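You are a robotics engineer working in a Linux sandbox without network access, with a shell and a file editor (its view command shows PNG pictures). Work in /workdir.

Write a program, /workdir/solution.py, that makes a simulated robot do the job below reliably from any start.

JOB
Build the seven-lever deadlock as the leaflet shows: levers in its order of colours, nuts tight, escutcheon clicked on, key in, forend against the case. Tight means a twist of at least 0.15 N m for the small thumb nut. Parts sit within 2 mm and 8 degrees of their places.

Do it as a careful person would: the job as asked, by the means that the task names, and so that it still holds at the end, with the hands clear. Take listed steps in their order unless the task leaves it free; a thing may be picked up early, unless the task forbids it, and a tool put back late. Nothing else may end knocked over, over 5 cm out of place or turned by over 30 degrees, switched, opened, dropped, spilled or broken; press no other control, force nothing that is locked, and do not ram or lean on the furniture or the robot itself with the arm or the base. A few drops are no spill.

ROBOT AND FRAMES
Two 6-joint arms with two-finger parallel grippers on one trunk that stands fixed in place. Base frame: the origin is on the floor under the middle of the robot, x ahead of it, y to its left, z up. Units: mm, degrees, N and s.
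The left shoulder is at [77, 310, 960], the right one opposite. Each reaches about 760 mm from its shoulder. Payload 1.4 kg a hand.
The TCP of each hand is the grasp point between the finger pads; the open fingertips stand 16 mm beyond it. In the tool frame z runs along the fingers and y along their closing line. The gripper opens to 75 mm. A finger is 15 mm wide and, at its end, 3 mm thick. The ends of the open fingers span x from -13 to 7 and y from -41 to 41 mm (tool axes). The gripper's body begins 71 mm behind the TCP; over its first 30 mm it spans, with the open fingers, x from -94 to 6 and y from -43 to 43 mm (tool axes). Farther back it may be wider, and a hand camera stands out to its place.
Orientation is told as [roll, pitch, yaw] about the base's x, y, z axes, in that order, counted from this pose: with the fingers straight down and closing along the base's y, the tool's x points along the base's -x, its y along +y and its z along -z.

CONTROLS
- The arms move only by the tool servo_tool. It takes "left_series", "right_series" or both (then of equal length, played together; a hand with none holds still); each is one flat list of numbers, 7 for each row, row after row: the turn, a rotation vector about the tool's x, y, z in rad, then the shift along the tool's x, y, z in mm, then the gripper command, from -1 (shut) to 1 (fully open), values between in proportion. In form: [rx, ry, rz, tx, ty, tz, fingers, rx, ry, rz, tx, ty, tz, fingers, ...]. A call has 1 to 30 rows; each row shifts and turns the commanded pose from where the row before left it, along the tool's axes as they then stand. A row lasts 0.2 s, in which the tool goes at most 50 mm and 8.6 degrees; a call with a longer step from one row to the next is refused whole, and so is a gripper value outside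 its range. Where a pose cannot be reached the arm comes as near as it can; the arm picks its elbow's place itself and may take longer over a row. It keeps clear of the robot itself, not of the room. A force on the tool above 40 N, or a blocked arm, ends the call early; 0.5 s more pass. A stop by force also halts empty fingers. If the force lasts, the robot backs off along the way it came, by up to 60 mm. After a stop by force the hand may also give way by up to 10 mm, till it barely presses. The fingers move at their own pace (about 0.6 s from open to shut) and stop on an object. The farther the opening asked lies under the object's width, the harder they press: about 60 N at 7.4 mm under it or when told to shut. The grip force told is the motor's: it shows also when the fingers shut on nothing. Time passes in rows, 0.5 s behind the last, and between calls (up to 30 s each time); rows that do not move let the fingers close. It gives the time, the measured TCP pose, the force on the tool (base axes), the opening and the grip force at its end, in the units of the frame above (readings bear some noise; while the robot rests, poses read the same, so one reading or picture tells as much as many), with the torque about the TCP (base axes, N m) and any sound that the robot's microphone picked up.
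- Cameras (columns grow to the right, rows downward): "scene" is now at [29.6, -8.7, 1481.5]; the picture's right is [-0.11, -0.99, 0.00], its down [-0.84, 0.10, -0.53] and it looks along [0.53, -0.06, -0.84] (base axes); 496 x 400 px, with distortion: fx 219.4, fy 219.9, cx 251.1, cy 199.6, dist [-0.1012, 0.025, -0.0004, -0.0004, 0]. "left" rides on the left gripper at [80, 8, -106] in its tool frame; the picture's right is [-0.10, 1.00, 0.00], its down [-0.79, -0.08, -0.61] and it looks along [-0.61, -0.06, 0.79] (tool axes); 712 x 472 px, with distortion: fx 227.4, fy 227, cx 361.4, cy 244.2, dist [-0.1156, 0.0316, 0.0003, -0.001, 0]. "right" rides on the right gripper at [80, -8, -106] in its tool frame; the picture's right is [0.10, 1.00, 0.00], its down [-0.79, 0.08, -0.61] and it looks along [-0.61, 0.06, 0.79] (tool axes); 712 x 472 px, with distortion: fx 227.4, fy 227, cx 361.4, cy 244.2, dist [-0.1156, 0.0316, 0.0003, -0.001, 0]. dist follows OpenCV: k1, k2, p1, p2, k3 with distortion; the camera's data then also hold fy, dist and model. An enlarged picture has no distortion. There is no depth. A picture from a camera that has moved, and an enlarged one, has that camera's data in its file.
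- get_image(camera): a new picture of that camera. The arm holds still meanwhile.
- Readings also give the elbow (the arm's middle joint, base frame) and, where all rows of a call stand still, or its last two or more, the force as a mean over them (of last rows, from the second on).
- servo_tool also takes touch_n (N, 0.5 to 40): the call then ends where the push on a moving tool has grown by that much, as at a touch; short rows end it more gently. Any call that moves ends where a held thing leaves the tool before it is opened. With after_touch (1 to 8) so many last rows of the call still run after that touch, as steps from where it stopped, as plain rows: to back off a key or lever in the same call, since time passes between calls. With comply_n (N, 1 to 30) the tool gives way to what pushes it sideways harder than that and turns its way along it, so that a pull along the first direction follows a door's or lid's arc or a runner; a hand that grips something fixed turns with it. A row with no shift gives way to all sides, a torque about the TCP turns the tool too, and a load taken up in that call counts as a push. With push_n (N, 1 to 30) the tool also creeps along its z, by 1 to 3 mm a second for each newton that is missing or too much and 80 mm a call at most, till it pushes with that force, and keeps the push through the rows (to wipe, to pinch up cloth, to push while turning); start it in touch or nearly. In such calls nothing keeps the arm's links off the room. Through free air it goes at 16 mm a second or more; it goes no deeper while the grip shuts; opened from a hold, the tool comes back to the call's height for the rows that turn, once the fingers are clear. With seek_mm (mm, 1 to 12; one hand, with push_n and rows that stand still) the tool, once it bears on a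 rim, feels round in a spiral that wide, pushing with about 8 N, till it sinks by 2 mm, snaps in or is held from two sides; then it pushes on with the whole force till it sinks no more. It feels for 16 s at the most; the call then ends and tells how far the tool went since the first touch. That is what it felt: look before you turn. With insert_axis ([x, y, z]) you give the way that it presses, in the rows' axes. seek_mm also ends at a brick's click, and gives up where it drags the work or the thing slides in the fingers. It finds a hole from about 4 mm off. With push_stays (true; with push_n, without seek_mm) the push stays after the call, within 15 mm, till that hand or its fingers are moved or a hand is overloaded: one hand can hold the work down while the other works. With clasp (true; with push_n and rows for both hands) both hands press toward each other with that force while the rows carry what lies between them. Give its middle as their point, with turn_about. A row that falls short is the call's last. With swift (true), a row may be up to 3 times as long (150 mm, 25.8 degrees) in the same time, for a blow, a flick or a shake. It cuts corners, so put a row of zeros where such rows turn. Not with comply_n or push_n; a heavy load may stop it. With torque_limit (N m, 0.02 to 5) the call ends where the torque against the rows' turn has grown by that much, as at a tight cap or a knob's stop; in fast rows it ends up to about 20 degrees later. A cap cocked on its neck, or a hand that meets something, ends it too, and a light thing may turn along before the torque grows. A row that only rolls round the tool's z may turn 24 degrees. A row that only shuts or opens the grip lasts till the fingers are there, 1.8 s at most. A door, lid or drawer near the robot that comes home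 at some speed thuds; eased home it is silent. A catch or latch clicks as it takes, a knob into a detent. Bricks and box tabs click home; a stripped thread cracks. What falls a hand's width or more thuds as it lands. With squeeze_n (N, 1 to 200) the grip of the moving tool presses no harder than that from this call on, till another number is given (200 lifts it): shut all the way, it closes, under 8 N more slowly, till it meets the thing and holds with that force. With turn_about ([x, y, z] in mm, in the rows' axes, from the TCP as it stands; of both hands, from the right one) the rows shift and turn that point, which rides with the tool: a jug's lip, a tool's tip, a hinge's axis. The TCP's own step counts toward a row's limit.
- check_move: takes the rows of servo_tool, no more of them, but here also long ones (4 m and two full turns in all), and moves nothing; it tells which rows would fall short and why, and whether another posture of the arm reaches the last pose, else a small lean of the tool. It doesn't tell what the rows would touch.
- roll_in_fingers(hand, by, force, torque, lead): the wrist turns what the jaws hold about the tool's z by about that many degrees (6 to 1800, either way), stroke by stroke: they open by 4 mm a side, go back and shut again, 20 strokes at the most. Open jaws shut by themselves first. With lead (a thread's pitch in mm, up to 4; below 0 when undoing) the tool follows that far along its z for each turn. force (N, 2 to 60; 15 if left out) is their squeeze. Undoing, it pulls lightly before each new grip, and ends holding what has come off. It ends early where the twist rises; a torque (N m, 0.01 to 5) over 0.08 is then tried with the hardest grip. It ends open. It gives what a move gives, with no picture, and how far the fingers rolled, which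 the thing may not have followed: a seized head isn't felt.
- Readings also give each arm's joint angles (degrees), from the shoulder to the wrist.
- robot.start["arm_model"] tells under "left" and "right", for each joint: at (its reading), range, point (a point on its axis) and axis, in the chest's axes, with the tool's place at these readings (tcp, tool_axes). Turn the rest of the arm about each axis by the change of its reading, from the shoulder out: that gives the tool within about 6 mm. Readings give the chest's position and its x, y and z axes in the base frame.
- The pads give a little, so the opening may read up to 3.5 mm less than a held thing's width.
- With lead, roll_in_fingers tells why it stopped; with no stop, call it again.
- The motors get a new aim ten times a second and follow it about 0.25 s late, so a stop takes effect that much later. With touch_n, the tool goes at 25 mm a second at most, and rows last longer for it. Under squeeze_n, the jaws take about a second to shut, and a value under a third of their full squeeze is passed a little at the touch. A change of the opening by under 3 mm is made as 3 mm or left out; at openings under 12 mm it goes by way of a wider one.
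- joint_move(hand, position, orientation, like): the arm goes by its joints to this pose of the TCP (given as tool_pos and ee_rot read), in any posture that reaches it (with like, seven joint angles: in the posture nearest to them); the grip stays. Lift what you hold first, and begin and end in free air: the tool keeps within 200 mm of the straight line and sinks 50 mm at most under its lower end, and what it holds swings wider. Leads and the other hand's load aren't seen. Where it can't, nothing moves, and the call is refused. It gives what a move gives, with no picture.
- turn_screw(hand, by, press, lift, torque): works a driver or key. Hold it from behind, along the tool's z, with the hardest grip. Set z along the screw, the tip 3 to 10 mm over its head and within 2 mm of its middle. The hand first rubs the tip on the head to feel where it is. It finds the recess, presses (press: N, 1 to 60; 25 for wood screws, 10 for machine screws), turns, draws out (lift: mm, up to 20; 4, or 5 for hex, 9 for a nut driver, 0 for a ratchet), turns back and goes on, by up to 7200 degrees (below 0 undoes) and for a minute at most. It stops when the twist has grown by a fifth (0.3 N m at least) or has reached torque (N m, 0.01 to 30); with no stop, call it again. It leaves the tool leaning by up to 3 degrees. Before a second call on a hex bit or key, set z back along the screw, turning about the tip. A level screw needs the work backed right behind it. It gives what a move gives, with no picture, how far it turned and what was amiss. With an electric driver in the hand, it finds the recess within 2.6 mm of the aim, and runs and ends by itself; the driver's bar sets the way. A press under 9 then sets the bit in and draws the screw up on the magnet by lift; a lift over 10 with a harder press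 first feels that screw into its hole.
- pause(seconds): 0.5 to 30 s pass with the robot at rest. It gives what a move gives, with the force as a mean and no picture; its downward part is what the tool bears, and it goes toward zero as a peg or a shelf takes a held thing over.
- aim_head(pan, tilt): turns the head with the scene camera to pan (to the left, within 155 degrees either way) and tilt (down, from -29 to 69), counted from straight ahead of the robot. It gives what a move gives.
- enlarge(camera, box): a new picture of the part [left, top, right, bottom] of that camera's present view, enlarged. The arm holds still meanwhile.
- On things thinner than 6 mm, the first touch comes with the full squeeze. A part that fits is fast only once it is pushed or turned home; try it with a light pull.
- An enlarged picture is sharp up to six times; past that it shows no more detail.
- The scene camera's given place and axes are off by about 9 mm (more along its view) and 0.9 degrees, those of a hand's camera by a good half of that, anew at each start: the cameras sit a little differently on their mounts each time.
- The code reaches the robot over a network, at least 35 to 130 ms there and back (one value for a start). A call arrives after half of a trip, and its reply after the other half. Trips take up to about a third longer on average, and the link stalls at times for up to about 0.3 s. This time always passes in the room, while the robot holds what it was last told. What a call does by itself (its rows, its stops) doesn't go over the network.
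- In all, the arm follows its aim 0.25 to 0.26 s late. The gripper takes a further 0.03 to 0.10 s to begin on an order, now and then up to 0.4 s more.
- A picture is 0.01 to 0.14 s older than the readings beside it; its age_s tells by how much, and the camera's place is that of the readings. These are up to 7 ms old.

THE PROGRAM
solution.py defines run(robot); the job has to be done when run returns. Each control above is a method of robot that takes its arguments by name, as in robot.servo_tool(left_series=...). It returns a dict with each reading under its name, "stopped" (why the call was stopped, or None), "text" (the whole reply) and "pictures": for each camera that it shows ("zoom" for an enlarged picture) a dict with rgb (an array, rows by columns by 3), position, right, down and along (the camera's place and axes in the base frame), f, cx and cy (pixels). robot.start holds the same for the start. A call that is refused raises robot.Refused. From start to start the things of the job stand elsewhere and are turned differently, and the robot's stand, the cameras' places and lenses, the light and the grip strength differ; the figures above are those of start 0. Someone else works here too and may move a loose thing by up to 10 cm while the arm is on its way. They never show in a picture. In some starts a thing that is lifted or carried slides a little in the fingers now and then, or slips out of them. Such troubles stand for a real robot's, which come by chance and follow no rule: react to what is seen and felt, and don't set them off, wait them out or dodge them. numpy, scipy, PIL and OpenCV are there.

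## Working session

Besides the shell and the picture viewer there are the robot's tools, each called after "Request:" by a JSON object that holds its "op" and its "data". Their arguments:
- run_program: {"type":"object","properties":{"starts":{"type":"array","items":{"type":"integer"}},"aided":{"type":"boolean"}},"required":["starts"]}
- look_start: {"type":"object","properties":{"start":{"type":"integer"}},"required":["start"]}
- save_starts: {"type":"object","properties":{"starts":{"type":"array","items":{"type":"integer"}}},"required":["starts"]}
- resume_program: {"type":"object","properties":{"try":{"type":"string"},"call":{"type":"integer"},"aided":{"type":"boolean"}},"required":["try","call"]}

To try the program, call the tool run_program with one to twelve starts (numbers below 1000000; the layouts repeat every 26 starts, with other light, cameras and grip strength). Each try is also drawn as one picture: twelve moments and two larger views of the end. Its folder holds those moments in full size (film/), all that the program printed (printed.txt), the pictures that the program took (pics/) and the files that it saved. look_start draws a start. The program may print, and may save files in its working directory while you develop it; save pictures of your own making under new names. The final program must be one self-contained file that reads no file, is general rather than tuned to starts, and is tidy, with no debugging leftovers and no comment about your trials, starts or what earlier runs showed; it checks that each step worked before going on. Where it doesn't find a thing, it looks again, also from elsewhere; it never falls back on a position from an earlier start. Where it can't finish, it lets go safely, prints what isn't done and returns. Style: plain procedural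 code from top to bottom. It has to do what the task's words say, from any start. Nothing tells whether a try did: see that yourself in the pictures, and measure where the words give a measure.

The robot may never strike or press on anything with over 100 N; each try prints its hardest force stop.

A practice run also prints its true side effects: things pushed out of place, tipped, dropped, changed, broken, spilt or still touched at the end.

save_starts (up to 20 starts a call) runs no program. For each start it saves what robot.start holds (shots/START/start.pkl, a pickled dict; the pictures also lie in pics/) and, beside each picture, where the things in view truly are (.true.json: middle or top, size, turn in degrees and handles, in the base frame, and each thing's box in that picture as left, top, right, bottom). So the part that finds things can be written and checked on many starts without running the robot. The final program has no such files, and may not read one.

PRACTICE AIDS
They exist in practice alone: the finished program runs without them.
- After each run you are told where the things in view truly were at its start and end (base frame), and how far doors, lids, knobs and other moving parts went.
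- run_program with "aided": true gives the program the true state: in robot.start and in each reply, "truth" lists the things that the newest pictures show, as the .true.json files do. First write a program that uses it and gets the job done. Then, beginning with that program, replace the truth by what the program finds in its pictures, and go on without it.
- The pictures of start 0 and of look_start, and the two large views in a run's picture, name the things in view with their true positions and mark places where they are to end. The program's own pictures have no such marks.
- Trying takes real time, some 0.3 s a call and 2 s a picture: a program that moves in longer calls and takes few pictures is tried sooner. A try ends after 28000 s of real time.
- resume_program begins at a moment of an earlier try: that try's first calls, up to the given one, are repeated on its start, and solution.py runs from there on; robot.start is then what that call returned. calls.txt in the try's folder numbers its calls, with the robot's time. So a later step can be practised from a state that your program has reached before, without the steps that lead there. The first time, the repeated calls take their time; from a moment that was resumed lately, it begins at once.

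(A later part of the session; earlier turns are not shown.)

```bash
cd /workdir; mkdir -p dev; cat > dev/k0.py <<'E'
import pickle,numpy as np
from scipy.spatial.transform import Rotation as Rot
np.set_printoptions(precision=3,suppress=True,linewidth=150)
for side in ('left','right'):
    P=[];A=[];T=[];X=[]
    for s in range(20):
        m=pickle.load(open(f'/workdir/shots/{s}/start.pkl','rb'))['arm_model'][side]
        p=np.array(m['point'],float);a=np.array(m['axis'],float);t=np.array(m['tcp']);R=np.array(m['tool_axes']).T
        for j in range(7):
            if j==2: continue
            Q=Rot.from_rotvec(-np.radians(m['at'][j])*a[j]/np.linalg.norm(a[j])).as_matrix()
            o=p[j].copy()
            p[j+1:]=(p[j+1:]-o)@Q.T+o; a[j+1:]=a[j+1:]@Q.T; t=Q@(t-o)+o; R=Q@R
        P.append(p);A.append(a);T.append(t);X.append(R)
    print(side);print(np.mean(P,0),np.std(P,0).max());print(np.mean(A,0),np.std(A,0).max());print(np.mean(T,0),np.std(T,0));print(np.mean(X,0))
E
python3 dev/k0.py
```

```text
left
[[ 60.    300.    -40.9  ]
 [ 80.003 299.976  -0.   ]
 [ 80.003 299.976  -0.   ]
 [ 80.007 299.964 263.991]
 [ 20.004 299.975 508.993]
 [-19.484 299.998 582.992]
 [ 20.01  264.692 582.994]] 0.06950058714717067
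[[ 0.  0. -1.]
 [ 0.  1.  0.]
 [ 0.  0.  0.]
 [ 0.  1.  0.]
 [ 0.  1.  0.]
 [-1. -0.  0.]
 [ 0.  1.  0.]] 0.0001151318820510577
[ 63.998 133.712 582.988] [0.077 0.046 0.075]
[[ 1.  0. -0.]
 [-0. -0. -1.]
 [-0.  1. -0.]]
right
[[  60.    -300.     -40.9  ]
 [  79.994 -299.971   -0.   ]
 [  79.994 -299.971   -0.   ]
 [  79.996 -299.976  264.003]
 [  19.985 -299.978  508.998]
 [ -19.522 -299.997  583.006]
 [  19.98  -264.709  583.008]] 0.0726123845464596
[[ 0.  0.  1.]
 [ 0.  1.  0.]
 [ 0.  0.  0.]
 [ 0.  1. -0.]
 [ 0.  1.  0.]
 [ 1. -0.  0.]
 [-0.  1.  0.]] 9.710076795982193e-05
[  63.983 -133.697  583.016] [0.069 0.046 0.073]
[[ 1.  0. -0.]
 [-0.  0.  1.]
 [ 0. -1.  0.]]
```

```bash
cd /workdir; cat > dev/kin.py <<'E'
import numpy as np
from scipy.spatial.transform import Rotation

# ---------------------------------------------------------------- poses
FINGERS_DOWN = np.diag([-1.0, 1.0, -1.0])


def pose(p=(0, 0, 0), R=None):
    T = np.eye(4)
    T[:3, 3] = p
    if R is not None:
        T[:3, :3] = R
    return T


def rot(v):
    """Rotation matrix of a rotation vector in degrees."""
    return Rotation.from_rotvec(np.radians(v)).as_matrix()


def rotvec(R):
    return np.degrees(Rotation.from_matrix(R).as_rotvec())


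def flat(x=0.0, y=0.0, z=0.0, yaw=0.0):
    return pose((x, y, z), rot((0, 0, yaw)))


def inv(T):
    return pose(-T[:3, :3].T @ T[:3, 3], T[:3, :3].T)


def apply(T, pts):
    return np.asarray(pts, float) @ T[:3, :3].T + T[:3, 3]


def yaw_of(T):
    return np.degrees(np.arctan2(T[1, 0], T[0, 0]))


def tilt_of(T):
    return np.degrees(np.arccos(np.clip(T[2, 2], -1, 1)))


def wrap(a):
    return (a + 180.0) % 360.0 - 180.0


def gap(A, B):
    """Distance in mm and angle in degrees between two poses."""
    return np.linalg.norm(A[:3, 3] - B[:3, 3]), np.linalg.norm(rotvec(A[:3, :3].T @ B[:3, :3]))


def blend(A, B, s):
    return pose(A[:3, 3] + s * (B[:3, 3] - A[:3, 3]), A[:3, :3] @ rot(s * rotvec(A[:3, :3].T @ B[:3, :3])))


def shifted(T, d):
    return pose(T[:3, 3] + np.asarray(d, float), T[:3, :3])


# ---------------------------------------------------------------- arm kinematics
SIGN = {"left": 1.0, "right": -1.0}
Q_LOW = np.array([-148.0, -88, 2, -88, 2, -118])
Q_HIGH = np.array([173.0, 118, 175, 88, 178, 118])
SHOULDER_Z = 960.0
UPPER, FORE, FORE_BEND = 264.0, np.hypot(60, 245), np.degrees(np.arctan2(60, 245))
WRIST, HAND_Z, HAND_X = 74.0, 166.3, 44.0


def links(side, q):
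    """Elbow, wrist joint, wrist centre and tool pose for the six joint angles."""
    s = SIGN[side]
    R = rot((0, 0, -s * q[0]))
    p = np.array([60.0, 300 * s, SHOULDER_Z]) + R @ (20, 0, 0)
    elbow = p + R @ rot((0, q[1], 0)) @ (0, 0, UPPER)
    joint = elbow + R @ rot((0, q[1] + q[2], 0)) @ (-60, 0, 245)
    R = R @ rot((0, q[1] + q[2] + q[3], 0))
    centre = joint + R @ (0, 0, WRIST)
    R = R @ rot((-s * q[4], 0, 0)) @ rot((0, q[5], 0)) @ rot((90 * s, 0, 0))
    return elbow, joint, centre, pose(centre + R @ (HAND_X, 0, HAND_Z), R)


def forward(side, q):
    return links(side, q)[3]


def inverse(side, T):
    """Joint angles (elbow up) for a tool pose, and the least room left to a joint's end in degrees."""
    s = SIGN[side]
    R = T[:3, :3]
    w = T[:3, 3] - R @ (HAND_X, 0, HAND_Z) - (60.0, 300 * s, SHOULDER_Z)
    a = np.arctan2(w[1], w[0])
    c, n = np.cos(a), np.sin(a)
    L = np.array([[c, n, 0], [-n, c, 0], [0, 0, 1]]) @ R
    pitch = np.arctan2(L[0, 2], L[2, 2]) % (2 * np.pi)
    r = np.hypot(w[0], w[1]) - 20 - WRIST * np.sin(pitch)
    h = w[2] - WRIST * np.cos(pitch)
    k = (r * r + h * h - UPPER ** 2 - FORE ** 2) / (2 * UPPER * FORE)
    bend = np.arccos(np.clip(k, -1, 1))
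    q1 = np.arctan2(r, h) - np.arctan2(FORE * np.sin(bend), UPPER + FORE * np.cos(bend))
    c, n = np.cos(pitch), np.sin(pitch)
    M = np.array([[c, 0, -n], [0, 1, 0], [n, 0, c]]) @ L
    q4 = np.arctan2(M[2, 2], -s * M[1, 2])
    q5 = np.arctan2(-s * M[0, 1], M[0, 0])
    q = np.degrees([-s * a, q1, bend, pitch - q1 - bend, q4, q5]) + (0, 0, FORE_BEND, -FORE_BEND, 0, 0)
    room = min((q - Q_LOW).min(), (Q_HIGH - q).min(), np.degrees(bend) - 12 if k < 1 else -12 - 100 * (k - 1))
    return q, room


def read_pose(reply, side):
    R = Rotation.from_euler("xyz", reply[side + "_ee_rot"], degrees=True).as_matrix()
    return pose(reply[side + "_tool_pos"], R @ FINGERS_DOWN)


def tool_pose(p, yaw=0.0, lean=0.0):
    """Fingers down, turned by yaw about the vertical, then leaned about their closing line."""
    return pose(p, rot((0, 0, yaw)) @ FINGERS_DOWN @ rot((0, lean, 0)))
E
cat > dev/t1.py <<'E'
import pickle,sys
sys.path.insert(0,'/workdir/dev')
from kin import *
np.set_printoptions(precision=2,suppress=True,linewidth=150)
for s in range(0,20,4):
    d=pickle.load(open(f'/workdir/shots/{s}/start.pkl','rb'))
    for side in SIGN:
        q=np.delete(d['arm_model'][side]['at'],2); T=read_pose(d,side)
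        print(gap(forward(side,q),T), inverse(side,T)[0]-q)
rng=np.random.default_rng(0)
for i in range(4):
  for side in SIGN:
    q=np.array([20,40,70,40,90,0])+rng.uniform(-40,40,6)
    print(inverse(side,forward(side,q))[0]-q)
E
python3 dev/t1.py
```

```text
(np.float64(0.09556321995430314), np.float64(0.05830856593222193)) [ 0.02  0.   -0.   -0.01  0.02 59.85]
(np.float64(0.12308040045048693), np.float64(0.054287468077693496)) [-0.02  0.04 -0.02  0.02  0.   72.71]
(np.float64(0.19711872050898172), np.float64(0.048133734840387264)) [-0.03  0.02 -0.03 -0.01 -0.04 75.39]
(np.float64(0.14876520260106946), np.float64(0.04961334713440192)) [ -0.01   0.05  -0.06   0.03  -0.02 -59.93]
(np.float64(0.07349214431147032), np.float64(0.042610225682014155)) [ -0.02  -0.03   0.05  -0.05  -0.02 -55.1 ]
(np.float64(0.2935463868863404), np.float64(0.042485330583037564)) [-0.05  0.05 -0.03  0.02  0.   65.62]
(np.float64(0.09206254531152566), np.float64(0.0527691491335438)) [ -0.01   0.05  -0.06   0.05  -0.01 -31.22]
(np.float64(0.12107446588094463), np.float64(0.03526244173419242)) [-0.01 -0.04  0.05 -0.04  0.   55.05]
(np.float64(0.19878929454661337), np.float64(0.06443300467173704)) [ 0.05 -0.   -0.02 -0.    0.05 50.37]
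(np.float64(0.15379790781673316), np.float64(0.04169336528913351)) [  0.04   0.04  -0.05   0.04   0.03 -55.91]
[  0.    -0.     0.    -0.     0.   -66.04]
[-0.    0.    0.   -0.    0.   79.56]
[-0.    0.   -0.    0.    0.   -6.63]
[  0.     0.     0.     0.     0.   -23.55]
[ -0.    -0.    -0.     0.     0.   -24.07]
[ 0.   -0.    0.   -0.    0.   30.36]
[ 0.  -0.   0.  -0.   0.  28.5]
[  0.     0.     0.     0.     0.   -19.71]
```

```bash
cd /workdir; sed -i 's/q5 = np.arctan2(-s \* M\[0, 1\], M\[0, 0\])/q5 = np.arctan2(s * M[0, 1], M[0, 0])/' dev/kin.py; python3 dev/t1.py | tail -3
cat > dev/rob0.py <<'E'
import pickle, numpy as np
from kin import *
S={}
LOG=[]
def init(robot):
    S['robot']=robot; S['r']=robot.start
    S['cmd']={s:read_pose(robot.start,s) for s in SIGN}
    S['grip']={s:robot.start[s+'_opening']/37.5-1 for s in SIGN}
    S['n']=0
def save():
    pickle.dump(LOG,open('log.pkl','wb'))
def rows_to(side,path,grip):
    out=[];C=S['cmd'][side]
    for T in path:
        D=inv(C)@T
        out+=[*np.radians(rotvec(D[:3,:3])),*D[:3,3],grip]; C=T
    S['cmd'][side]=C
    return [float(x) for x in out]
def servo(paths,tag='',**kw):
    a={s+'_series':rows_to(s,p,S['grip'][s]) for s,p in paths.items()}
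    r=S['robot'].servo_tool(**a,**kw); S['r']=r
    LOG.append(dict(kind='move',tag=tag,cmd={s:S['cmd'][s].copy() for s in SIGN},kw=kw,n=len(list(paths.values())[0]),r={k:v for k,v in r.items() if k not in('pictures',)}))
    return r
def go(targets,tag='',mm=30,deg=7,hold=0,**kw):
    n=1
    for s,T in targets.items():
        d,a=gap(S['cmd'][s],T); n=max(n,int(np.ceil(d/mm)),int(np.ceil(a/deg)))
    P={s:[blend(S['cmd'][s],T,(i+1)/n) for i in range(n)]+[T]*hold for s,T in targets.items()}
    for i in range(0,n+hold,30):
        r=servo({s:p[i:i+30] for s,p in P.items()},tag,**kw)
    return r
def shot(cam,box=None,tag=''):
    r=S['robot'].get_image(camera=cam) if box is None else S['robot'].enlarge(camera=cam,box=[int(b) for b in box])
    p=r['pictures'][cam if box is None else 'zoom']; S['n']+=1
    LOG.append(dict(kind='pic',tag=tag,cam=cam,box=box,pic=p,truth=r.get('truth'),r={k:v for k,v in S['r'].items() if k not in('pictures','truth')}))
    return p
def project(p,X):
    d=np.asarray(X,float)-p['position']; z=d@p['along']; x=d@p['right']/z; y=d@p['down']/z
    if 'dist' in p:
        k1,k2,p1,p2,k3=p['dist']; r2=x*x+y*y; g=1+k1*r2+k2*r2*r2
        x,y=x*g+2*p1*x*y+p2*(r2+2*x*x),y*g+p1*(r2+2*y*y)+2*p2*x*y
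    return np.stack([p['f']*x+p['cx'],p.get('fy',p['f'])*y+p['cy']],-1)
E
cat > solution.py <<'E'
import sys; sys.path.insert(0,'/workdir/dev')
from rob0 import *
def run(robot):
    init(robot)
    go({'left':tool_pose((230,490,990),20),'right':tool_pose((130,-560,990),-60)},'park')
    robot.aim_head(pan=0,tilt=58)
    p=shot('scene',tag='wide')
    uv=project(p,[[170,520,740],[170,-520,740],[820,520,740],[820,-520,740]])
    lo=np.maximum(uv.min(0),0);hi=np.minimum(uv.max(0),[496,400])
    w=100;h=80
    nx=int(np.ceil((hi[0]-lo[0]-15)/(w-15)));ny=int(np.ceil((hi[1]-lo[1]-15)/(h-15)))
    for y in np.linspace(lo[1],hi[1]-h,ny):
        for x in np.linspace(lo[0],hi[0]-w,nx):
            shot('scene',[x,y,x+w,y+h],'tile')
    uv=project(p,[[600,260,740],[600,-200,740],[800,260,1000],[800,-200,1000],[950,260,1000],[950,-200,1000]])
    lo=np.maximum(uv.min(0),0);hi=np.minimum(uv.max(0),[496,400])
    shot('scene',[*lo,*hi],'leaflet')
    save()
E
```

```text
[ 0. -0.  0. -0.  0. -0.]
[ 0. -0.  0. -0.  0. -0.]
[ 0.  0.  0.  0.  0. -0.]
```

Request:
{"op": "run_program", "data": {"starts": [0,1,2,3,4,5,6,7,8,9], "aided": true}}

```text
start 0: the program ran to its end; ended at 4 s after 12 calls; force stops 0; side effects: none; picture: runs/005_start0/film.png
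truly, at the start (base frame, mm): deadlock slide middle [428.0, -296.0, 751.0], turned 108.0 degrees; key guide middle [450.0, -3.0, 751.0], turned -79.0 degrees; deadlock lever middle [428.0, 257.0, 759.0], turned -160.0 degrees; deadlock lever middle [596.0, 258.0, 759.0], turned 164.0 degrees; deadlock lever middle [391.0, 367.0, 759.0], turned -161.0 degrees; deadlock lever middle [571.0, 145.0, 759.0], turned 169.0 degrees; deadlock lever middle [446.0, 202.0, 759.0], turned -165.0 degrees; deadlock lever middle [409.0, 312.0, 759.0], turned -161.0 degrees; deadlock lever middle [583.0, 202.0, 759.0], turned 169.0 degrees; deadlock cover middle [416.0, -130.0, 760.0], turned -98.0 degrees; deadlock key middle [674.0, -136.0, 781.0], turned -68.0 degrees; deadlock forend middle [721.0, -309.0, 763.0], turned -73.0 degrees; small thumb nut middle [556.0, -249.0, 745.0], turned 98.0 degrees; small thumb nut middle [597.0, -337.0, 745.0], turned 122.0 degrees; keyhole escutcheon middle [504.0, -191.0, 746.0], turned 160.0 degrees; long lever rest middle [418.0, 284.0, 749.0], turned -72.0 degrees
truly, at the end (base frame, mm): deadlock slide middle [428.0, -296.0, 751.0], turned 108.0 degrees; key guide middle [450.0, -3.0, 751.0], turned -79.0 degrees; deadlock lever middle [428.0, 257.0, 759.0], turned -160.0 degrees; deadlock lever middle [596.0, 258.0, 759.0], turned 164.0 degrees; deadlock lever middle [391.0, 367.0, 759.0], turned -161.0 degrees; deadlock lever middle [571.0, 145.0, 759.0], turned 169.0 degrees; deadlock lever middle [446.0, 202.0, 759.0], turned -165.0 degrees; deadlock lever middle [409.0, 312.0, 759.0], turned -161.0 degrees; deadlock lever middle [583.0, 202.0, 759.0], turned 169.0 degrees; deadlock cover middle [416.0, -130.0, 760.0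], turned -98.0 degrees; deadlock key middle [674.0, -136.0, 781.0], turned -68.0 degrees; deadlock forend middle [721.0, -309.0, 763.0], turned -73.0 degrees; small thumb nut middle [556.0, -249.0, 745.0], turned 98.0 degrees; small thumb nut middle [597.0, -337.0, 745.0], turned 122.0 degrees; keyhole escutcheon middle [504.0, -191.0, 746.0], turned 160.0 degrees; long lever rest middle [418.0, 284.0, 749.0], turned -72.0 degrees

start 1: the program crashed; ended at 0 s after 1 calls; force stops 0; side effects: none; picture: runs/005_start1/film.png
truly, at the start (base frame, mm): deadlock slide middle [279.0, -35.0, 751.0], turned -115.0 degrees; key guide middle [322.0, -162.0, 751.0], turned -164.0 degrees; deadlock lever middle [257.0, 197.0, 759.0], turned 171.0 degrees; deadlock lever middle [400.0, 341.0, 759.0], turned 164.0 degrees; deadlock lever middle [280.0, 311.0, 759.0], turned 170.0 degrees; deadlock lever middle [373.0, 229.0, 759.0], turned 169.0 degrees; deadlock lever middle [246.0, 140.0, 759.0], turned 166.0 degrees; deadlock lever middle [269.0, 254.0, 759.0], turned 170.0 degrees; deadlock lever middle [386.0, 285.0, 759.0], turned 169.0 degrees; deadlock cover middle [379.0, -76.0, 760.0], turned -109.0 degrees; deadlock key middle [554.0, -136.0, 781.0], turned -64.0 degrees; deadlock forend middle [498.0, -259.0, 763.0], turned -82.0 degrees; small thumb nut middle [329.0, -246.0, 745.0], turned 129.0 degrees; small thumb nut middle [483.0, -407.0, 745.0], turned -75.0 degrees; keyhole escutcheon middle [378.0, -249.0, 746.0], turned -114.0 degrees; long lever rest middle [263.0, 225.0, 749.0], turned -101.0 degrees
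truly, at the end (base frame, mm): deadlock slide middle [279.0, -35.0, 751.0], turned -115.0 degrees; key guide middle [322.0, -162.0, 751.0], turned -164.0 degrees; deadlock lever middle [257.0, 197.0, 759.0], turned 171.0 degrees; deadlock lever middle [400.0, 341.0, 759.0], turned 164.0 degrees; deadlock lever middle [280.0, 311.0, 759.0], turned 170.0 degrees; deadlock lever middle [373.0, 229.0, 759.0], turned 169.0 degrees; deadlock lever middle [246.0, 140.0, 759.0], turned 166.0 degrees; deadlock lever middle [269.0, 254.0, 759.0], turned 170.0 degrees; deadlock lever middle [386.0, 285.0, 759.0], turned 169.0 degrees; deadlock cover middle [379.0, -76.0, 760.0], turned -109.0 degrees; deadlock key middle [554.0, -136.0, 781.0], turned -64.0 degrees; deadlock forend middle [498.0, -259.0, 763.0], turned -82.0 degrees; small thumb nut middle [329.0, -246.0, 745.0], turned 129.0 degrees; small thumb nut middle [483.0, -407.0, 745.0], turned -75.0 degrees; keyhole escutcheon middle [378.0, -249.0, 746.0], turned -114.0 degrees; long lever rest middle [263.0, 225.0, 749.0], turned -101.0 degrees
Traceback (most recent call last):
  File "solution.py", line 5, in run
    go({'left':tool_pose((230,490,990),20),'right':tool_pose((130,-560,990),-60)},'park')
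    ~~^^^^^^^^^^^^^^^^^^^^^^^^^^^^^^^^^^^^^^^^^^^^^^^^^^^^^^^^^^^^^^^^^^^^^^^^^^^^^^^^^^^
  File "/workdir/dev/rob0.py", line 30, in go
    r=servo({s:p[i:i+30] for s,p in P.items()},tag,**kw)
  File "/workdir/dev/rob0.py", line 21, in servo
    r=S['robot'].servo_tool(**a,**kw); S['r']=r
Refused: 1.0026666666666664 is not a number from -1 to 1

start 2: the program ran to its end; ended at 6 s after 12 calls; force stops 0; side effects: none; picture: runs/005_start2/film.png
truly, at the start (base frame, mm): deadlock slide middle [236.0, 73.0, 751.0], turned 13.0 degrees; key guide middle [347.0, -235.0, 751.0], turned 137.0 degrees; deadlock lever middle [267.0, 305.0, 759.0], turned -153.0 degrees; deadlock lever middle [421.0, 308.0, 759.0], turned 174.0 degrees; deadlock lever middle [217.0, 410.0, 759.0], turned -153.0 degrees; deadlock lever middle [415.0, 192.0, 759.0], turned 179.0 degrees; deadlock lever middle [292.0, 253.0, 759.0], turned -158.0 degrees; deadlock lever middle [242.0, 357.0, 759.0], turned -154.0 degrees; deadlock lever middle [418.0, 250.0, 759.0], turned 179.0 degrees; deadlock cover middle [373.0, -76.0, 760.0], turned -117.0 degrees; deadlock key middle [521.0, -131.0, 781.0], turned -72.0 degrees; deadlock forend middle [527.0, -318.0, 763.0], turned -80.0 degrees; small thumb nut middle [197.0, -199.0, 745.0], turned 19.0 degrees; small thumb nut middle [438.0, -309.0, 745.0], turned 43.0 degrees; keyhole escutcheon middle [281.0, -250.0, 746.0], turned 85.0 degrees; short lever rest middle [418.0, 250.0, 749.0], turned -93.0 degrees
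truly, at the end (base frame, mm): deadlock slide middle [236.0, 73.0, 751.0], turned 13.0 degrees; key guide middle [347.0, -235.0, 751.0], turned 137.0 degrees; deadlock lever middle [267.0, 305.0, 759.0], turned -153.0 degrees; deadlock lever middle [421.0, 308.0, 759.0], turned 174.0 degrees; deadlock lever middle [217.0, 410.0, 759.0], turned -153.0 degrees; deadlock lever middle [415.0, 192.0, 759.0], turned 179.0 degrees; deadlock lever middle [292.0, 253.0, 759.0], turned -158.0 degrees; deadlock lever middle [242.0, 357.0, 759.0], turned -154.0 degrees; deadlock lever middle [418.0, 250.0, 759.0], turned 179.0 degrees; deadlock cover middle [373.0, -76.0, 760.0], turned -117.0 degrees; deadlock key middle [521.0, -131.0, 781.0], turned -72.0 degrees; deadlock forend middle [527.0, -318.0, 763.0], turned -80.0 degrees; small thumb nut middle [197.0, -199.0, 745.0], turned 19.0 degrees; small thumb nut middle [438.0, -309.0, 745.0], turned 43.0 degrees; keyhole escutcheon middle [281.0, -250.0, 746.0], turned 85.0 degrees; latch plate middle [285.0, -611.0, 760.0], turned 3.0 degrees

start 3: the program ran to its end; ended at 6 s after 12 calls; force stops 0; side effects: none; picture: runs/005_start3/film.png
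truly, at the start (base frame, mm): deadlock slide middle [252.0, -254.0, 751.0], turned -143.0 degrees; key guide middle [512.0, -21.0, 751.0], turned 20.0 degrees; deadlock lever middle [219.0, 117.0, 759.0], turned 163.0 degrees; deadlock lever middle [459.0, 173.0, 759.0], turned -164.0 degrees; deadlock lever middle [257.0, 226.0, 759.0], turned 162.0 degrees; deadlock lever middle [496.0, 63.0, 759.0], turned -159.0 degrees; deadlock lever middle [200.0, 62.0, 759.0], turned 158.0 degrees; deadlock lever middle [238.0, 171.0, 759.0], turned 162.0 degrees; deadlock lever middle [478.0, 118.0, 759.0], turned -159.0 degrees; deadlock cover middle [270.0, -60.0, 760.0], turned -102.0 degrees; deadlock key middle [517.0, -208.0, 781.0], turned -73.0 degrees; deadlock forend middle [511.0, -364.0, 763.0], turned -69.0 degrees; small thumb nut middle [393.0, -309.0, 745.0], turned 62.0 degrees; small thumb nut middle [256.0, -362.0, 745.0], turned 96.0 degrees; keyhole escutcheon middle [380.0, -225.0, 746.0], turned 31.0 degrees; cover rest middle [270.0, -60.0, 749.0], turned -102.0 degrees
truly, at the end (base frame, mm): deadlock slide middle [252.0, -254.0, 751.0], turned -143.0 degrees; key guide middle [512.0, -21.0, 751.0], turned 20.0 degrees; deadlock lever middle [219.0, 117.0, 759.0], turned 163.0 degrees; deadlock lever middle [459.0, 173.0, 759.0], turned -164.0 degrees; deadlock lever middle [257.0, 226.0, 759.0], turned 162.0 degrees; deadlock lever middle [496.0, 63.0, 759.0], turned -159.0 degrees; deadlock lever middle [200.0, 62.0, 759.0], turned 158.0 degrees; deadlock lever middle [238.0, 171.0, 759.0], turned 162.0 degrees; deadlock lever middle [478.0, 118.0, 759.0], turned -159.0 degrees; deadlock cover middle [270.0, -60.0, 760.0], turned -102.0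 degrees; deadlock key middle [517.0, -208.0, 781.0], turned -73.0 degrees; deadlock forend middle [511.0, -364.0, 763.0], turned -69.0 degrees; small thumb nut middle [393.0, -309.0, 745.0], turned 62.0 degrees; small thumb nut middle [256.0, -362.0, 745.0], turned 96.0 degrees; keyhole escutcheon middle [380.0, -225.0, 746.0], turned 31.0 degrees; latch plate middle [285.0, -661.0, 760.0], turned 3.0 degrees

start 4: the program ran to its end; ended at 6 s after 19 calls; force stops 0; side effects: none; picture: runs/005_start4/film.png
truly, at the start (base frame, mm): deadlock slide middle [294.0, 26.0, 751.0], turned 102.0 degrees; key guide middle [452.0, -313.0, 751.0], turned 174.0 degrees; deadlock lever middle [365.0, 241.0, 759.0], turned 179.0 degrees; deadlock lever middle [513.0, 305.0, 759.0], turned -177.0 degrees; deadlock lever middle [371.0, 357.0, 759.0], turned 178.0 degrees; deadlock lever middle [526.0, 190.0, 759.0], turned -172.0 degrees; deadlock lever middle [362.0, 183.0, 759.0], turned 174.0 degrees; deadlock lever middle [368.0, 299.0, 759.0], turned 178.0 degrees; deadlock lever middle [520.0, 247.0, 759.0], turned -172.0 degrees; deadlock cover middle [344.0, -174.0, 760.0], turned -121.0 degrees; deadlock key middle [538.0, -81.0, 781.0], turned -104.0 degrees; deadlock forend middle [547.0, -292.0, 763.0], turned -98.0 degrees; small thumb nut middle [262.0, -148.0, 745.0], turned -124.0 degrees; small thumb nut middle [476.0, -383.0, 745.0], turned -64.0 degrees; keyhole escutcheon middle [373.0, -308.0, 746.0], turned -67.0 degrees; cover rest middle [344.0, -174.0, 749.0], turned -121.0 degrees
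truly, at the end (base frame, mm): deadlock slide middle [294.0, 26.0, 751.0], turned 102.0 degrees; key guide middle [452.0, -313.0, 751.0], turned 174.0 degrees; deadlock lever middle [365.0, 241.0, 759.0], turned 179.0 degrees; deadlock lever middle [513.0, 305.0, 759.0], turned -177.0 degrees; deadlock lever middle [371.0, 357.0, 759.0], turned 178.0 degrees; deadlock lever middle [526.0, 190.0, 759.0], turned -172.0 degrees; deadlock lever middle [362.0, 183.0, 759.0], turned 174.0 degrees; deadlock lever middle [368.0, 299.0, 759.0], turned 178.0 degrees; deadlock lever middle [520.0, 247.0, 759.0], turned -172.0 degrees; deadlock cover middle [344.0, -174.0, 760.0], turned -121.0 degrees; deadlock key middle [538.0, -81.0, 781.0], turned -104.0 degrees; deadlock forend middle [547.0, -292.0, 763.0], turned -98.0 degrees; small thumb nut middle [262.0, -148.0, 745.0], turned -124.0 degrees; small thumb nut middle [476.0, -383.0, 745.0], turned -64.0 degrees; keyhole escutcheon middle [373.0, -308.0, 746.0], turned -67.0 degrees; latch plate middle [335.0, -661.0, 760.0], turned 3.0 degrees

start 5: the program ran to its end; ended at 7 s after 19 calls; force stops 0; side effects: none; picture: runs/005_start5/film.png
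truly, at the start (base frame, mm): deadlock slide middle [385.0, -352.0, 751.0], turned 12.0 degrees; key guide middle [311.0, 86.0, 751.0], turned 134.0 degrees; deadlock lever middle [318.0, 354.0, 759.0], turned 166.0 degrees; deadlock lever middle [500.0, 363.0, 759.0], turned 175.0 degrees; deadlock lever middle [350.0, 466.0, 759.0], turned 165.0 degrees; deadlock lever middle [496.0, 247.0, 759.0], turned 180.0 degrees; deadlock lever middle [301.0, 299.0, 759.0], turned 161.0 degrees; deadlock lever middle [334.0, 410.0, 759.0], turned 165.0 degrees; deadlock lever middle [498.0, 305.0, 759.0], turned 180.0 degrees; deadlock cover middle [343.0, -68.0, 760.0], turned -67.0 degrees; deadlock key middle [529.0, -42.0, 781.0], turned -58.0 degrees; deadlock forend middle [668.0, -199.0, 763.0], turned -80.0 degrees; small thumb nut middle [228.0, -173.0, 745.0], turned 20.0 degrees; small thumb nut middle [522.0, -254.0, 745.0], turned -120.0 degrees; keyhole escutcheon middle [401.0, -196.0, 746.0], turned -95.0 degrees; cover rest middle [343.0, -68.0, 749.0], turned -67.0 degrees
truly, at the end (base frame, mm): deadlock slide middle [385.0, -352.0, 751.0], turned 12.0 degrees; key guide middle [311.0, 86.0, 751.0], turned 134.0 degrees; deadlock lever middle [318.0, 354.0, 759.0], turned 166.0 degrees; deadlock lever middle [500.0, 363.0, 759.0], turned 175.0 degrees; deadlock lever middle [350.0, 466.0, 759.0], turned 165.0 degrees; deadlock lever middle [496.0, 247.0, 759.0], turned 180.0 degrees; deadlock lever middle [301.0, 299.0, 759.0], turned 161.0 degrees; deadlock lever middle [334.0, 410.0, 759.0], turned 165.0 degrees; deadlock lever middle [498.0, 305.0, 759.0], turned 180.0 degrees; deadlock cover middle [343.0, -68.0, 760.0], turned -67.0 degrees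; deadlock key middle [529.0, -42.0, 781.0], turned -58.0 degrees; deadlock forend middle [668.0, -199.0, 763.0], turned -80.0 degrees; small thumb nut middle [228.0, -173.0, 745.0], turned 20.0 degrees; small thumb nut middle [522.0, -254.0, 745.0], turned -120.0 degrees; keyhole escutcheon middle [401.0, -196.0, 746.0], turned -95.0 degrees; long lever rest middle [326.0, 382.0, 749.0], turned -106.0 degrees

start 6: the program ran to its end; ended at 5 s after 12 calls; force stops 0; side effects: none; picture: runs/005_start6/film.png
truly, at the start (base frame, mm): deadlock slide middle [378.0, -59.0, 751.0], turned 177.0 degrees; key guide middle [411.0, -152.0, 751.0], turned 67.0 degrees; deadlock lever middle [444.0, 153.0, 759.0], turned 178.0 degrees; deadlock lever middle [567.0, 252.0, 759.0], turned 179.0 degrees; deadlock lever middle [453.0, 269.0, 759.0], turned 177.0 degrees; deadlock lever middle [571.0, 136.0, 759.0], turned -176.0 degrees; deadlock lever middle [439.0, 96.0, 759.0], turned 173.0 degrees; deadlock lever middle [448.0, 211.0, 759.0], turned 177.0 degrees; deadlock lever middle [569.0, 194.0, 759.0], turned -176.0 degrees; deadlock cover middle [594.0, -179.0, 760.0], turned -104.0 degrees; deadlock key middle [664.0, -290.0, 781.0], turned -76.0 degrees; deadlock forend middle [639.0, -383.0, 763.0], turned -80.0 degrees; small thumb nut middle [436.0, -203.0, 745.0], turned 151.0 degrees; small thumb nut middle [491.0, -416.0, 745.0], turned -94.0 degrees; keyhole escutcheon middle [487.0, -193.0, 746.0], turned -112.0 degrees; latch plate middle [435.0, -711.0, 760.0], turned 3.0 degrees
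truly, at the end (base frame, mm): deadlock slide middle [378.0, -59.0, 751.0], turned 177.0 degrees; key guide middle [411.0, -152.0, 751.0], turned 67.0 degrees; deadlock lever middle [444.0, 153.0, 759.0], turned 178.0 degrees; deadlock lever middle [567.0, 252.0, 759.0], turned 179.0 degrees; deadlock lever middle [453.0, 269.0, 759.0], turned 177.0 degrees; deadlock lever middle [571.0, 136.0, 759.0], turned -176.0 degrees; deadlock lever middle [439.0, 96.0, 759.0], turned 173.0 degrees; deadlock lever middle [448.0, 211.0, 759.0], turned 177.0 degrees; deadlock lever middle [569.0, 194.0, 759.0], turned -176.0 degrees; deadlock cover middle [594.0, -179.0, 760.0], turned -104.0 degrees; deadlock key middle [664.0, -290.0, 781.0], turned -76.0 degrees; deadlock forend middle [639.0, -383.0, 763.0], turned -80.0 degrees; small thumb nut middle [436.0, -203.0, 745.0], turned 151.0 degrees; small thumb nut middle [491.0, -416.0, 745.0], turned -94.0 degrees; keyhole escutcheon middle [487.0, -193.0, 746.0], turned -112.0 degrees; latch plate middle [435.0, -711.0, 760.0], turned 3.0 degrees

start 7: the program ran to its end; ended at 6 s after 16 calls; force stops 0; side effects: none; picture: runs/005_start7/film.png
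truly, at the start (base frame, mm): deadlock slide middle [266.0, -10.0, 751.0], turned 110.0 degrees; key guide middle [240.0, -375.0, 751.0], turned 112.0 degrees; deadlock lever middle [306.0, 253.0, 759.0], turned -171.0 degrees; deadlock lever middle [414.0, 186.0, 759.0], turned -156.0 degrees; deadlock lever middle [292.0, 368.0, 759.0], turned -172.0 degrees; deadlock lever middle [466.0, 82.0, 759.0], turned -151.0 degrees; deadlock lever middle [314.0, 195.0, 759.0], turned -176.0 degrees; deadlock lever middle [299.0, 310.0, 759.0], turned -172.0 degrees; deadlock lever middle [440.0, 134.0, 759.0], turned -151.0 degrees; deadlock cover middle [452.0, -110.0, 760.0], turned -63.0 degrees; deadlock key middle [474.0, -254.0, 781.0], turned -98.0 degrees; deadlock forend middle [600.0, -300.0, 763.0], turned -114.0 degrees; small thumb nut middle [317.0, -330.0, 745.0], turned -15.0 degrees; small thumb nut middle [390.0, -389.0, 745.0], turned 3.0 degrees; keyhole escutcheon middle [311.0, -185.0, 746.0], turned 106.0 degrees; cover rest middle [452.0, -110.0, 749.0], turned -63.0 degrees
truly, at the end (base frame, mm): deadlock slide middle [266.0, -10.0, 751.0], turned 110.0 degrees; key guide middle [240.0, -375.0, 751.0], turned 112.0 degrees; deadlock lever middle [306.0, 253.0, 759.0], turned -171.0 degrees; deadlock lever middle [414.0, 186.0, 759.0], turned -156.0 degrees; deadlock lever middle [292.0, 368.0, 759.0], turned -172.0 degrees; deadlock lever middle [466.0, 82.0, 759.0], turned -151.0 degrees; deadlock lever middle [314.0, 195.0, 759.0], turned -176.0 degrees; deadlock lever middle [299.0, 310.0, 759.0], turned -172.0 degrees; deadlock lever middle [440.0, 134.0, 759.0], turned -151.0 degrees; deadlock cover middle [452.0, -110.0, 760.0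], turned -63.0 degrees; deadlock key middle [474.0, -254.0, 781.0], turned -98.0 degrees; deadlock forend middle [600.0, -300.0, 763.0], turned -114.0 degrees; small thumb nut middle [317.0, -330.0, 745.0], turned -15.0 degrees; small thumb nut middle [390.0, -389.0, 745.0], turned 3.0 degrees; keyhole escutcheon middle [311.0, -185.0, 746.0], turned 106.0 degrees; latch plate middle [285.0, -661.0, 760.0], turned 3.0 degrees

start 8: the program ran to its end; ended at 6 s after 16 calls; force stops 0; side effects: none; picture: runs/005_start8/film.png
truly, at the start (base frame, mm): deadlock slide middle [337.0, -119.0, 751.0], turned -170.0 degrees; key guide middle [579.0, -257.0, 751.0], turned -39.0 degrees; deadlock lever middle [304.0, 192.0, 759.0], turned 169.0 degrees; deadlock lever middle [452.0, 331.0, 759.0], turned -175.0 degrees; deadlock lever middle [330.0, 305.0, 759.0], turned 168.0 degrees; deadlock lever middle [469.0, 216.0, 759.0], turned -170.0 degrees; deadlock lever middle [291.0, 136.0, 759.0], turned 164.0 degrees; deadlock lever middle [317.0, 249.0, 759.0], turned 168.0 degrees; deadlock lever middle [461.0, 273.0, 759.0], turned -170.0 degrees; deadlock cover middle [463.0, -60.0, 760.0], turned -80.0 degrees; deadlock key middle [588.0, -83.0, 781.0], turned -71.0 degrees; deadlock forend middle [671.0, -296.0, 763.0], turned -112.0 degrees; small thumb nut middle [501.0, -304.0, 745.0], turned 143.0 degrees; small thumb nut middle [531.0, -398.0, 745.0], turned 9.0 degrees; keyhole escutcheon middle [391.0, -290.0, 746.0], turned -118.0 degrees; long lever rest middle [310.0, 221.0, 749.0], turned -103.0 degrees
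truly, at the end (base frame, mm): deadlock slide middle [337.0, -119.0, 751.0], turned -170.0 degrees; key guide middle [579.0, -257.0, 751.0], turned -39.0 degrees; deadlock lever middle [304.0, 192.0, 759.0], turned 169.0 degrees; deadlock lever middle [452.0, 331.0, 759.0], turned -175.0 degrees; deadlock lever middle [330.0, 305.0, 759.0], turned 168.0 degrees; deadlock lever middle [469.0, 216.0, 759.0], turned -170.0 degrees; deadlock lever middle [291.0, 136.0, 759.0], turned 164.0 degrees; deadlock lever middle [317.0, 249.0, 759.0], turned 168.0 degrees; deadlock lever middle [461.0, 273.0, 759.0], turned -170.0 degrees; deadlock cover middle [463.0, -60.0, 760.0], turned -80.0 degrees; deadlock key middle [588.0, -83.0, 781.0], turned -71.0 degrees; deadlock forend middle [671.0, -296.0, 763.0], turned -112.0 degrees; small thumb nut middle [501.0, -304.0, 745.0], turned 143.0 degrees; small thumb nut middle [531.0, -398.0, 745.0], turned 9.0 degrees; keyhole escutcheon middle [391.0, -290.0, 746.0], turned -118.0 degrees; latch plate middle [385.0, -611.0, 760.0], turned 3.0 degrees

start 9: the program crashed; ended at 0 s after 1 calls; force stops 0; side effects: none; picture: runs/005_start9/film.png
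truly, at the start (base frame, mm): deadlock slide middle [319.0, -170.0, 751.0], turned -66.0 degrees; key guide middle [523.0, -289.0, 751.0], turned -171.0 degrees; deadlock lever middle [366.0, 157.0, 759.0], turned -153.0 degrees; deadlock lever middle [519.0, 290.0, 759.0], turned 174.0 degrees; deadlock lever middle [318.0, 263.0, 759.0], turned -154.0 degrees; deadlock lever middle [514.0, 174.0, 759.0], turned 179.0 degrees; deadlock lever middle [390.0, 104.0, 759.0], turned -158.0 degrees; deadlock lever middle [342.0, 210.0, 759.0], turned -154.0 degrees; deadlock lever middle [517.0, 232.0, 759.0], turned 179.0 degrees; deadlock cover middle [437.0, -159.0, 760.0], turned -103.0 degrees; deadlock key middle [567.0, -145.0, 781.0], turned -116.0 degrees; deadlock forend middle [528.0, -374.0, 763.0], turned -70.0 degrees; small thumb nut middle [300.0, -310.0, 745.0], turned -30.0 degrees; small thumb nut middle [413.0, -416.0, 745.0], turned 143.0 degrees; keyhole escutcheon middle [601.0, -262.0, 746.0], turned 58.0 degrees; latch plate middle [385.0, -661.0, 760.0], turned 3.0 degrees
truly, at the end (base frame, mm): deadlock slide middle [319.0, -170.0, 751.0], turned -66.0 degrees; key guide middle [523.0, -289.0, 751.0], turned -171.0 degrees; deadlock lever middle [366.0, 157.0, 759.0], turned -153.0 degrees; deadlock lever middle [519.0, 290.0, 759.0], turned 174.0 degrees; deadlock lever middle [318.0, 263.0, 759.0], turned -154.0 degrees; deadlock lever middle [514.0, 174.0, 759.0], turned 179.0 degrees; deadlock lever middle [390.0, 104.0, 759.0], turned -158.0 degrees; deadlock lever middle [342.0, 210.0, 759.0], turned -154.0 degrees; deadlock lever middle [517.0, 232.0, 759.0], turned 179.0 degrees; deadlock cover middle [437.0, -159.0, 760.0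], turned -103.0 degrees; deadlock key middle [567.0, -145.0, 781.0], turned -116.0 degrees; deadlock forend middle [528.0, -374.0, 763.0], turned -70.0 degrees; small thumb nut middle [300.0, -310.0, 745.0], turned -30.0 degrees; small thumb nut middle [413.0, -416.0, 745.0], turned 143.0 degrees; keyhole escutcheon middle [601.0, -262.0, 746.0], turned 58.0 degrees; latch plate middle [385.0, -661.0, 760.0], turned 3.0 degrees
Traceback (most recent call last):
  File "solution.py", line 5, in run
    go({'left':tool_pose((230,490,990),20),'right':tool_pose((130,-560,990),-60)},'park')
    ~~^^^^^^^^^^^^^^^^^^^^^^^^^^^^^^^^^^^^^^^^^^^^^^^^^^^^^^^^^^^^^^^^^^^^^^^^^^^^^^^^^^^
  File "/workdir/dev/rob0.py", line 30, in go
    r=servo({s:p[i:i+30] for s,p in P.items()},tag,**kw)
  File "/workdir/dev/rob0.py", line 21, in servo
    r=S['robot'].servo_tool(**a,**kw); S['r']=r
Refused: 1.0026666666666664 is not a number from -1 to 1
```

```bash
cd /workdir; sed -i "s|robot.start\[s+'_opening'\]/37.5-1|min(1,robot.start[s+'_opening']/37.5-1)|" dev/rob0.py; cat > dev/t2.py <<'E'
import pickle,sys,cv2
sys.path.insert(0,'/workdir/dev')
from rob0 import *
outs=[];leaf=[]
for s in (0,2,3,4,5,6,7,8):
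    L=pickle.load(open(f'/workdir/runs/005_start{s}/log.pkl','rb'))
    xs=np.arange(850,150,-1.4);ys=np.arange(520,-520,-1.4)
    X=np.stack([*np.meshgrid(xs,ys,indexing='ij'),np.full((len(xs),len(ys)),750.)],-1)
    out=np.zeros(X.shape[:2]+(3,),np.uint8)
    for e in L:
        if e['kind']=='pic' and e['tag']=='tile':
            uv=project(e['pic'],X).astype(np.float32)
            im=cv2.remap(e['pic']['rgb'],uv[...,0],uv[...,1],cv2.INTER_LINEAR)
            ok=(uv[...,0]>0)&(uv[...,0]<495)&(uv[...,1]>0)&(uv[...,1]<e['pic']['rgb'].shape[0]-1)
            out[ok]=im[ok]
        if e['kind']=='pic' and e['tag']=='leaflet': leaf.append(cv2.resize(e['pic']['rgb'],(496,400))[:,:,::-1])
    for x in range(200,850,100): cv2.putText(out,str(x),(0,int((850-x)/1.4)),0,0.35,(255,255,0)); cv2.line(out,(0,int((850-x)/1.4)),(8,int((850-x)/1.4)),(255,255,0))
    for y in range(-500,501,100): cv2.putText(out,str(y),(int((520-y)/1.4),10),0,0.35,(255,255,0))
    outs.append(out[:,:,::-1])
cv2.imwrite('/workdir/pics/m.png',np.vstack([np.hstack(outs[i:i+2]) for i in (0,2,4)]))
cv2.imwrite('/workdir/pics/m2.png',np.vstack([np.hstack(leaf[i:i+4]) for i in (0,4)]))
E
python3 dev/t2.py
```

```text
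(no output)
```

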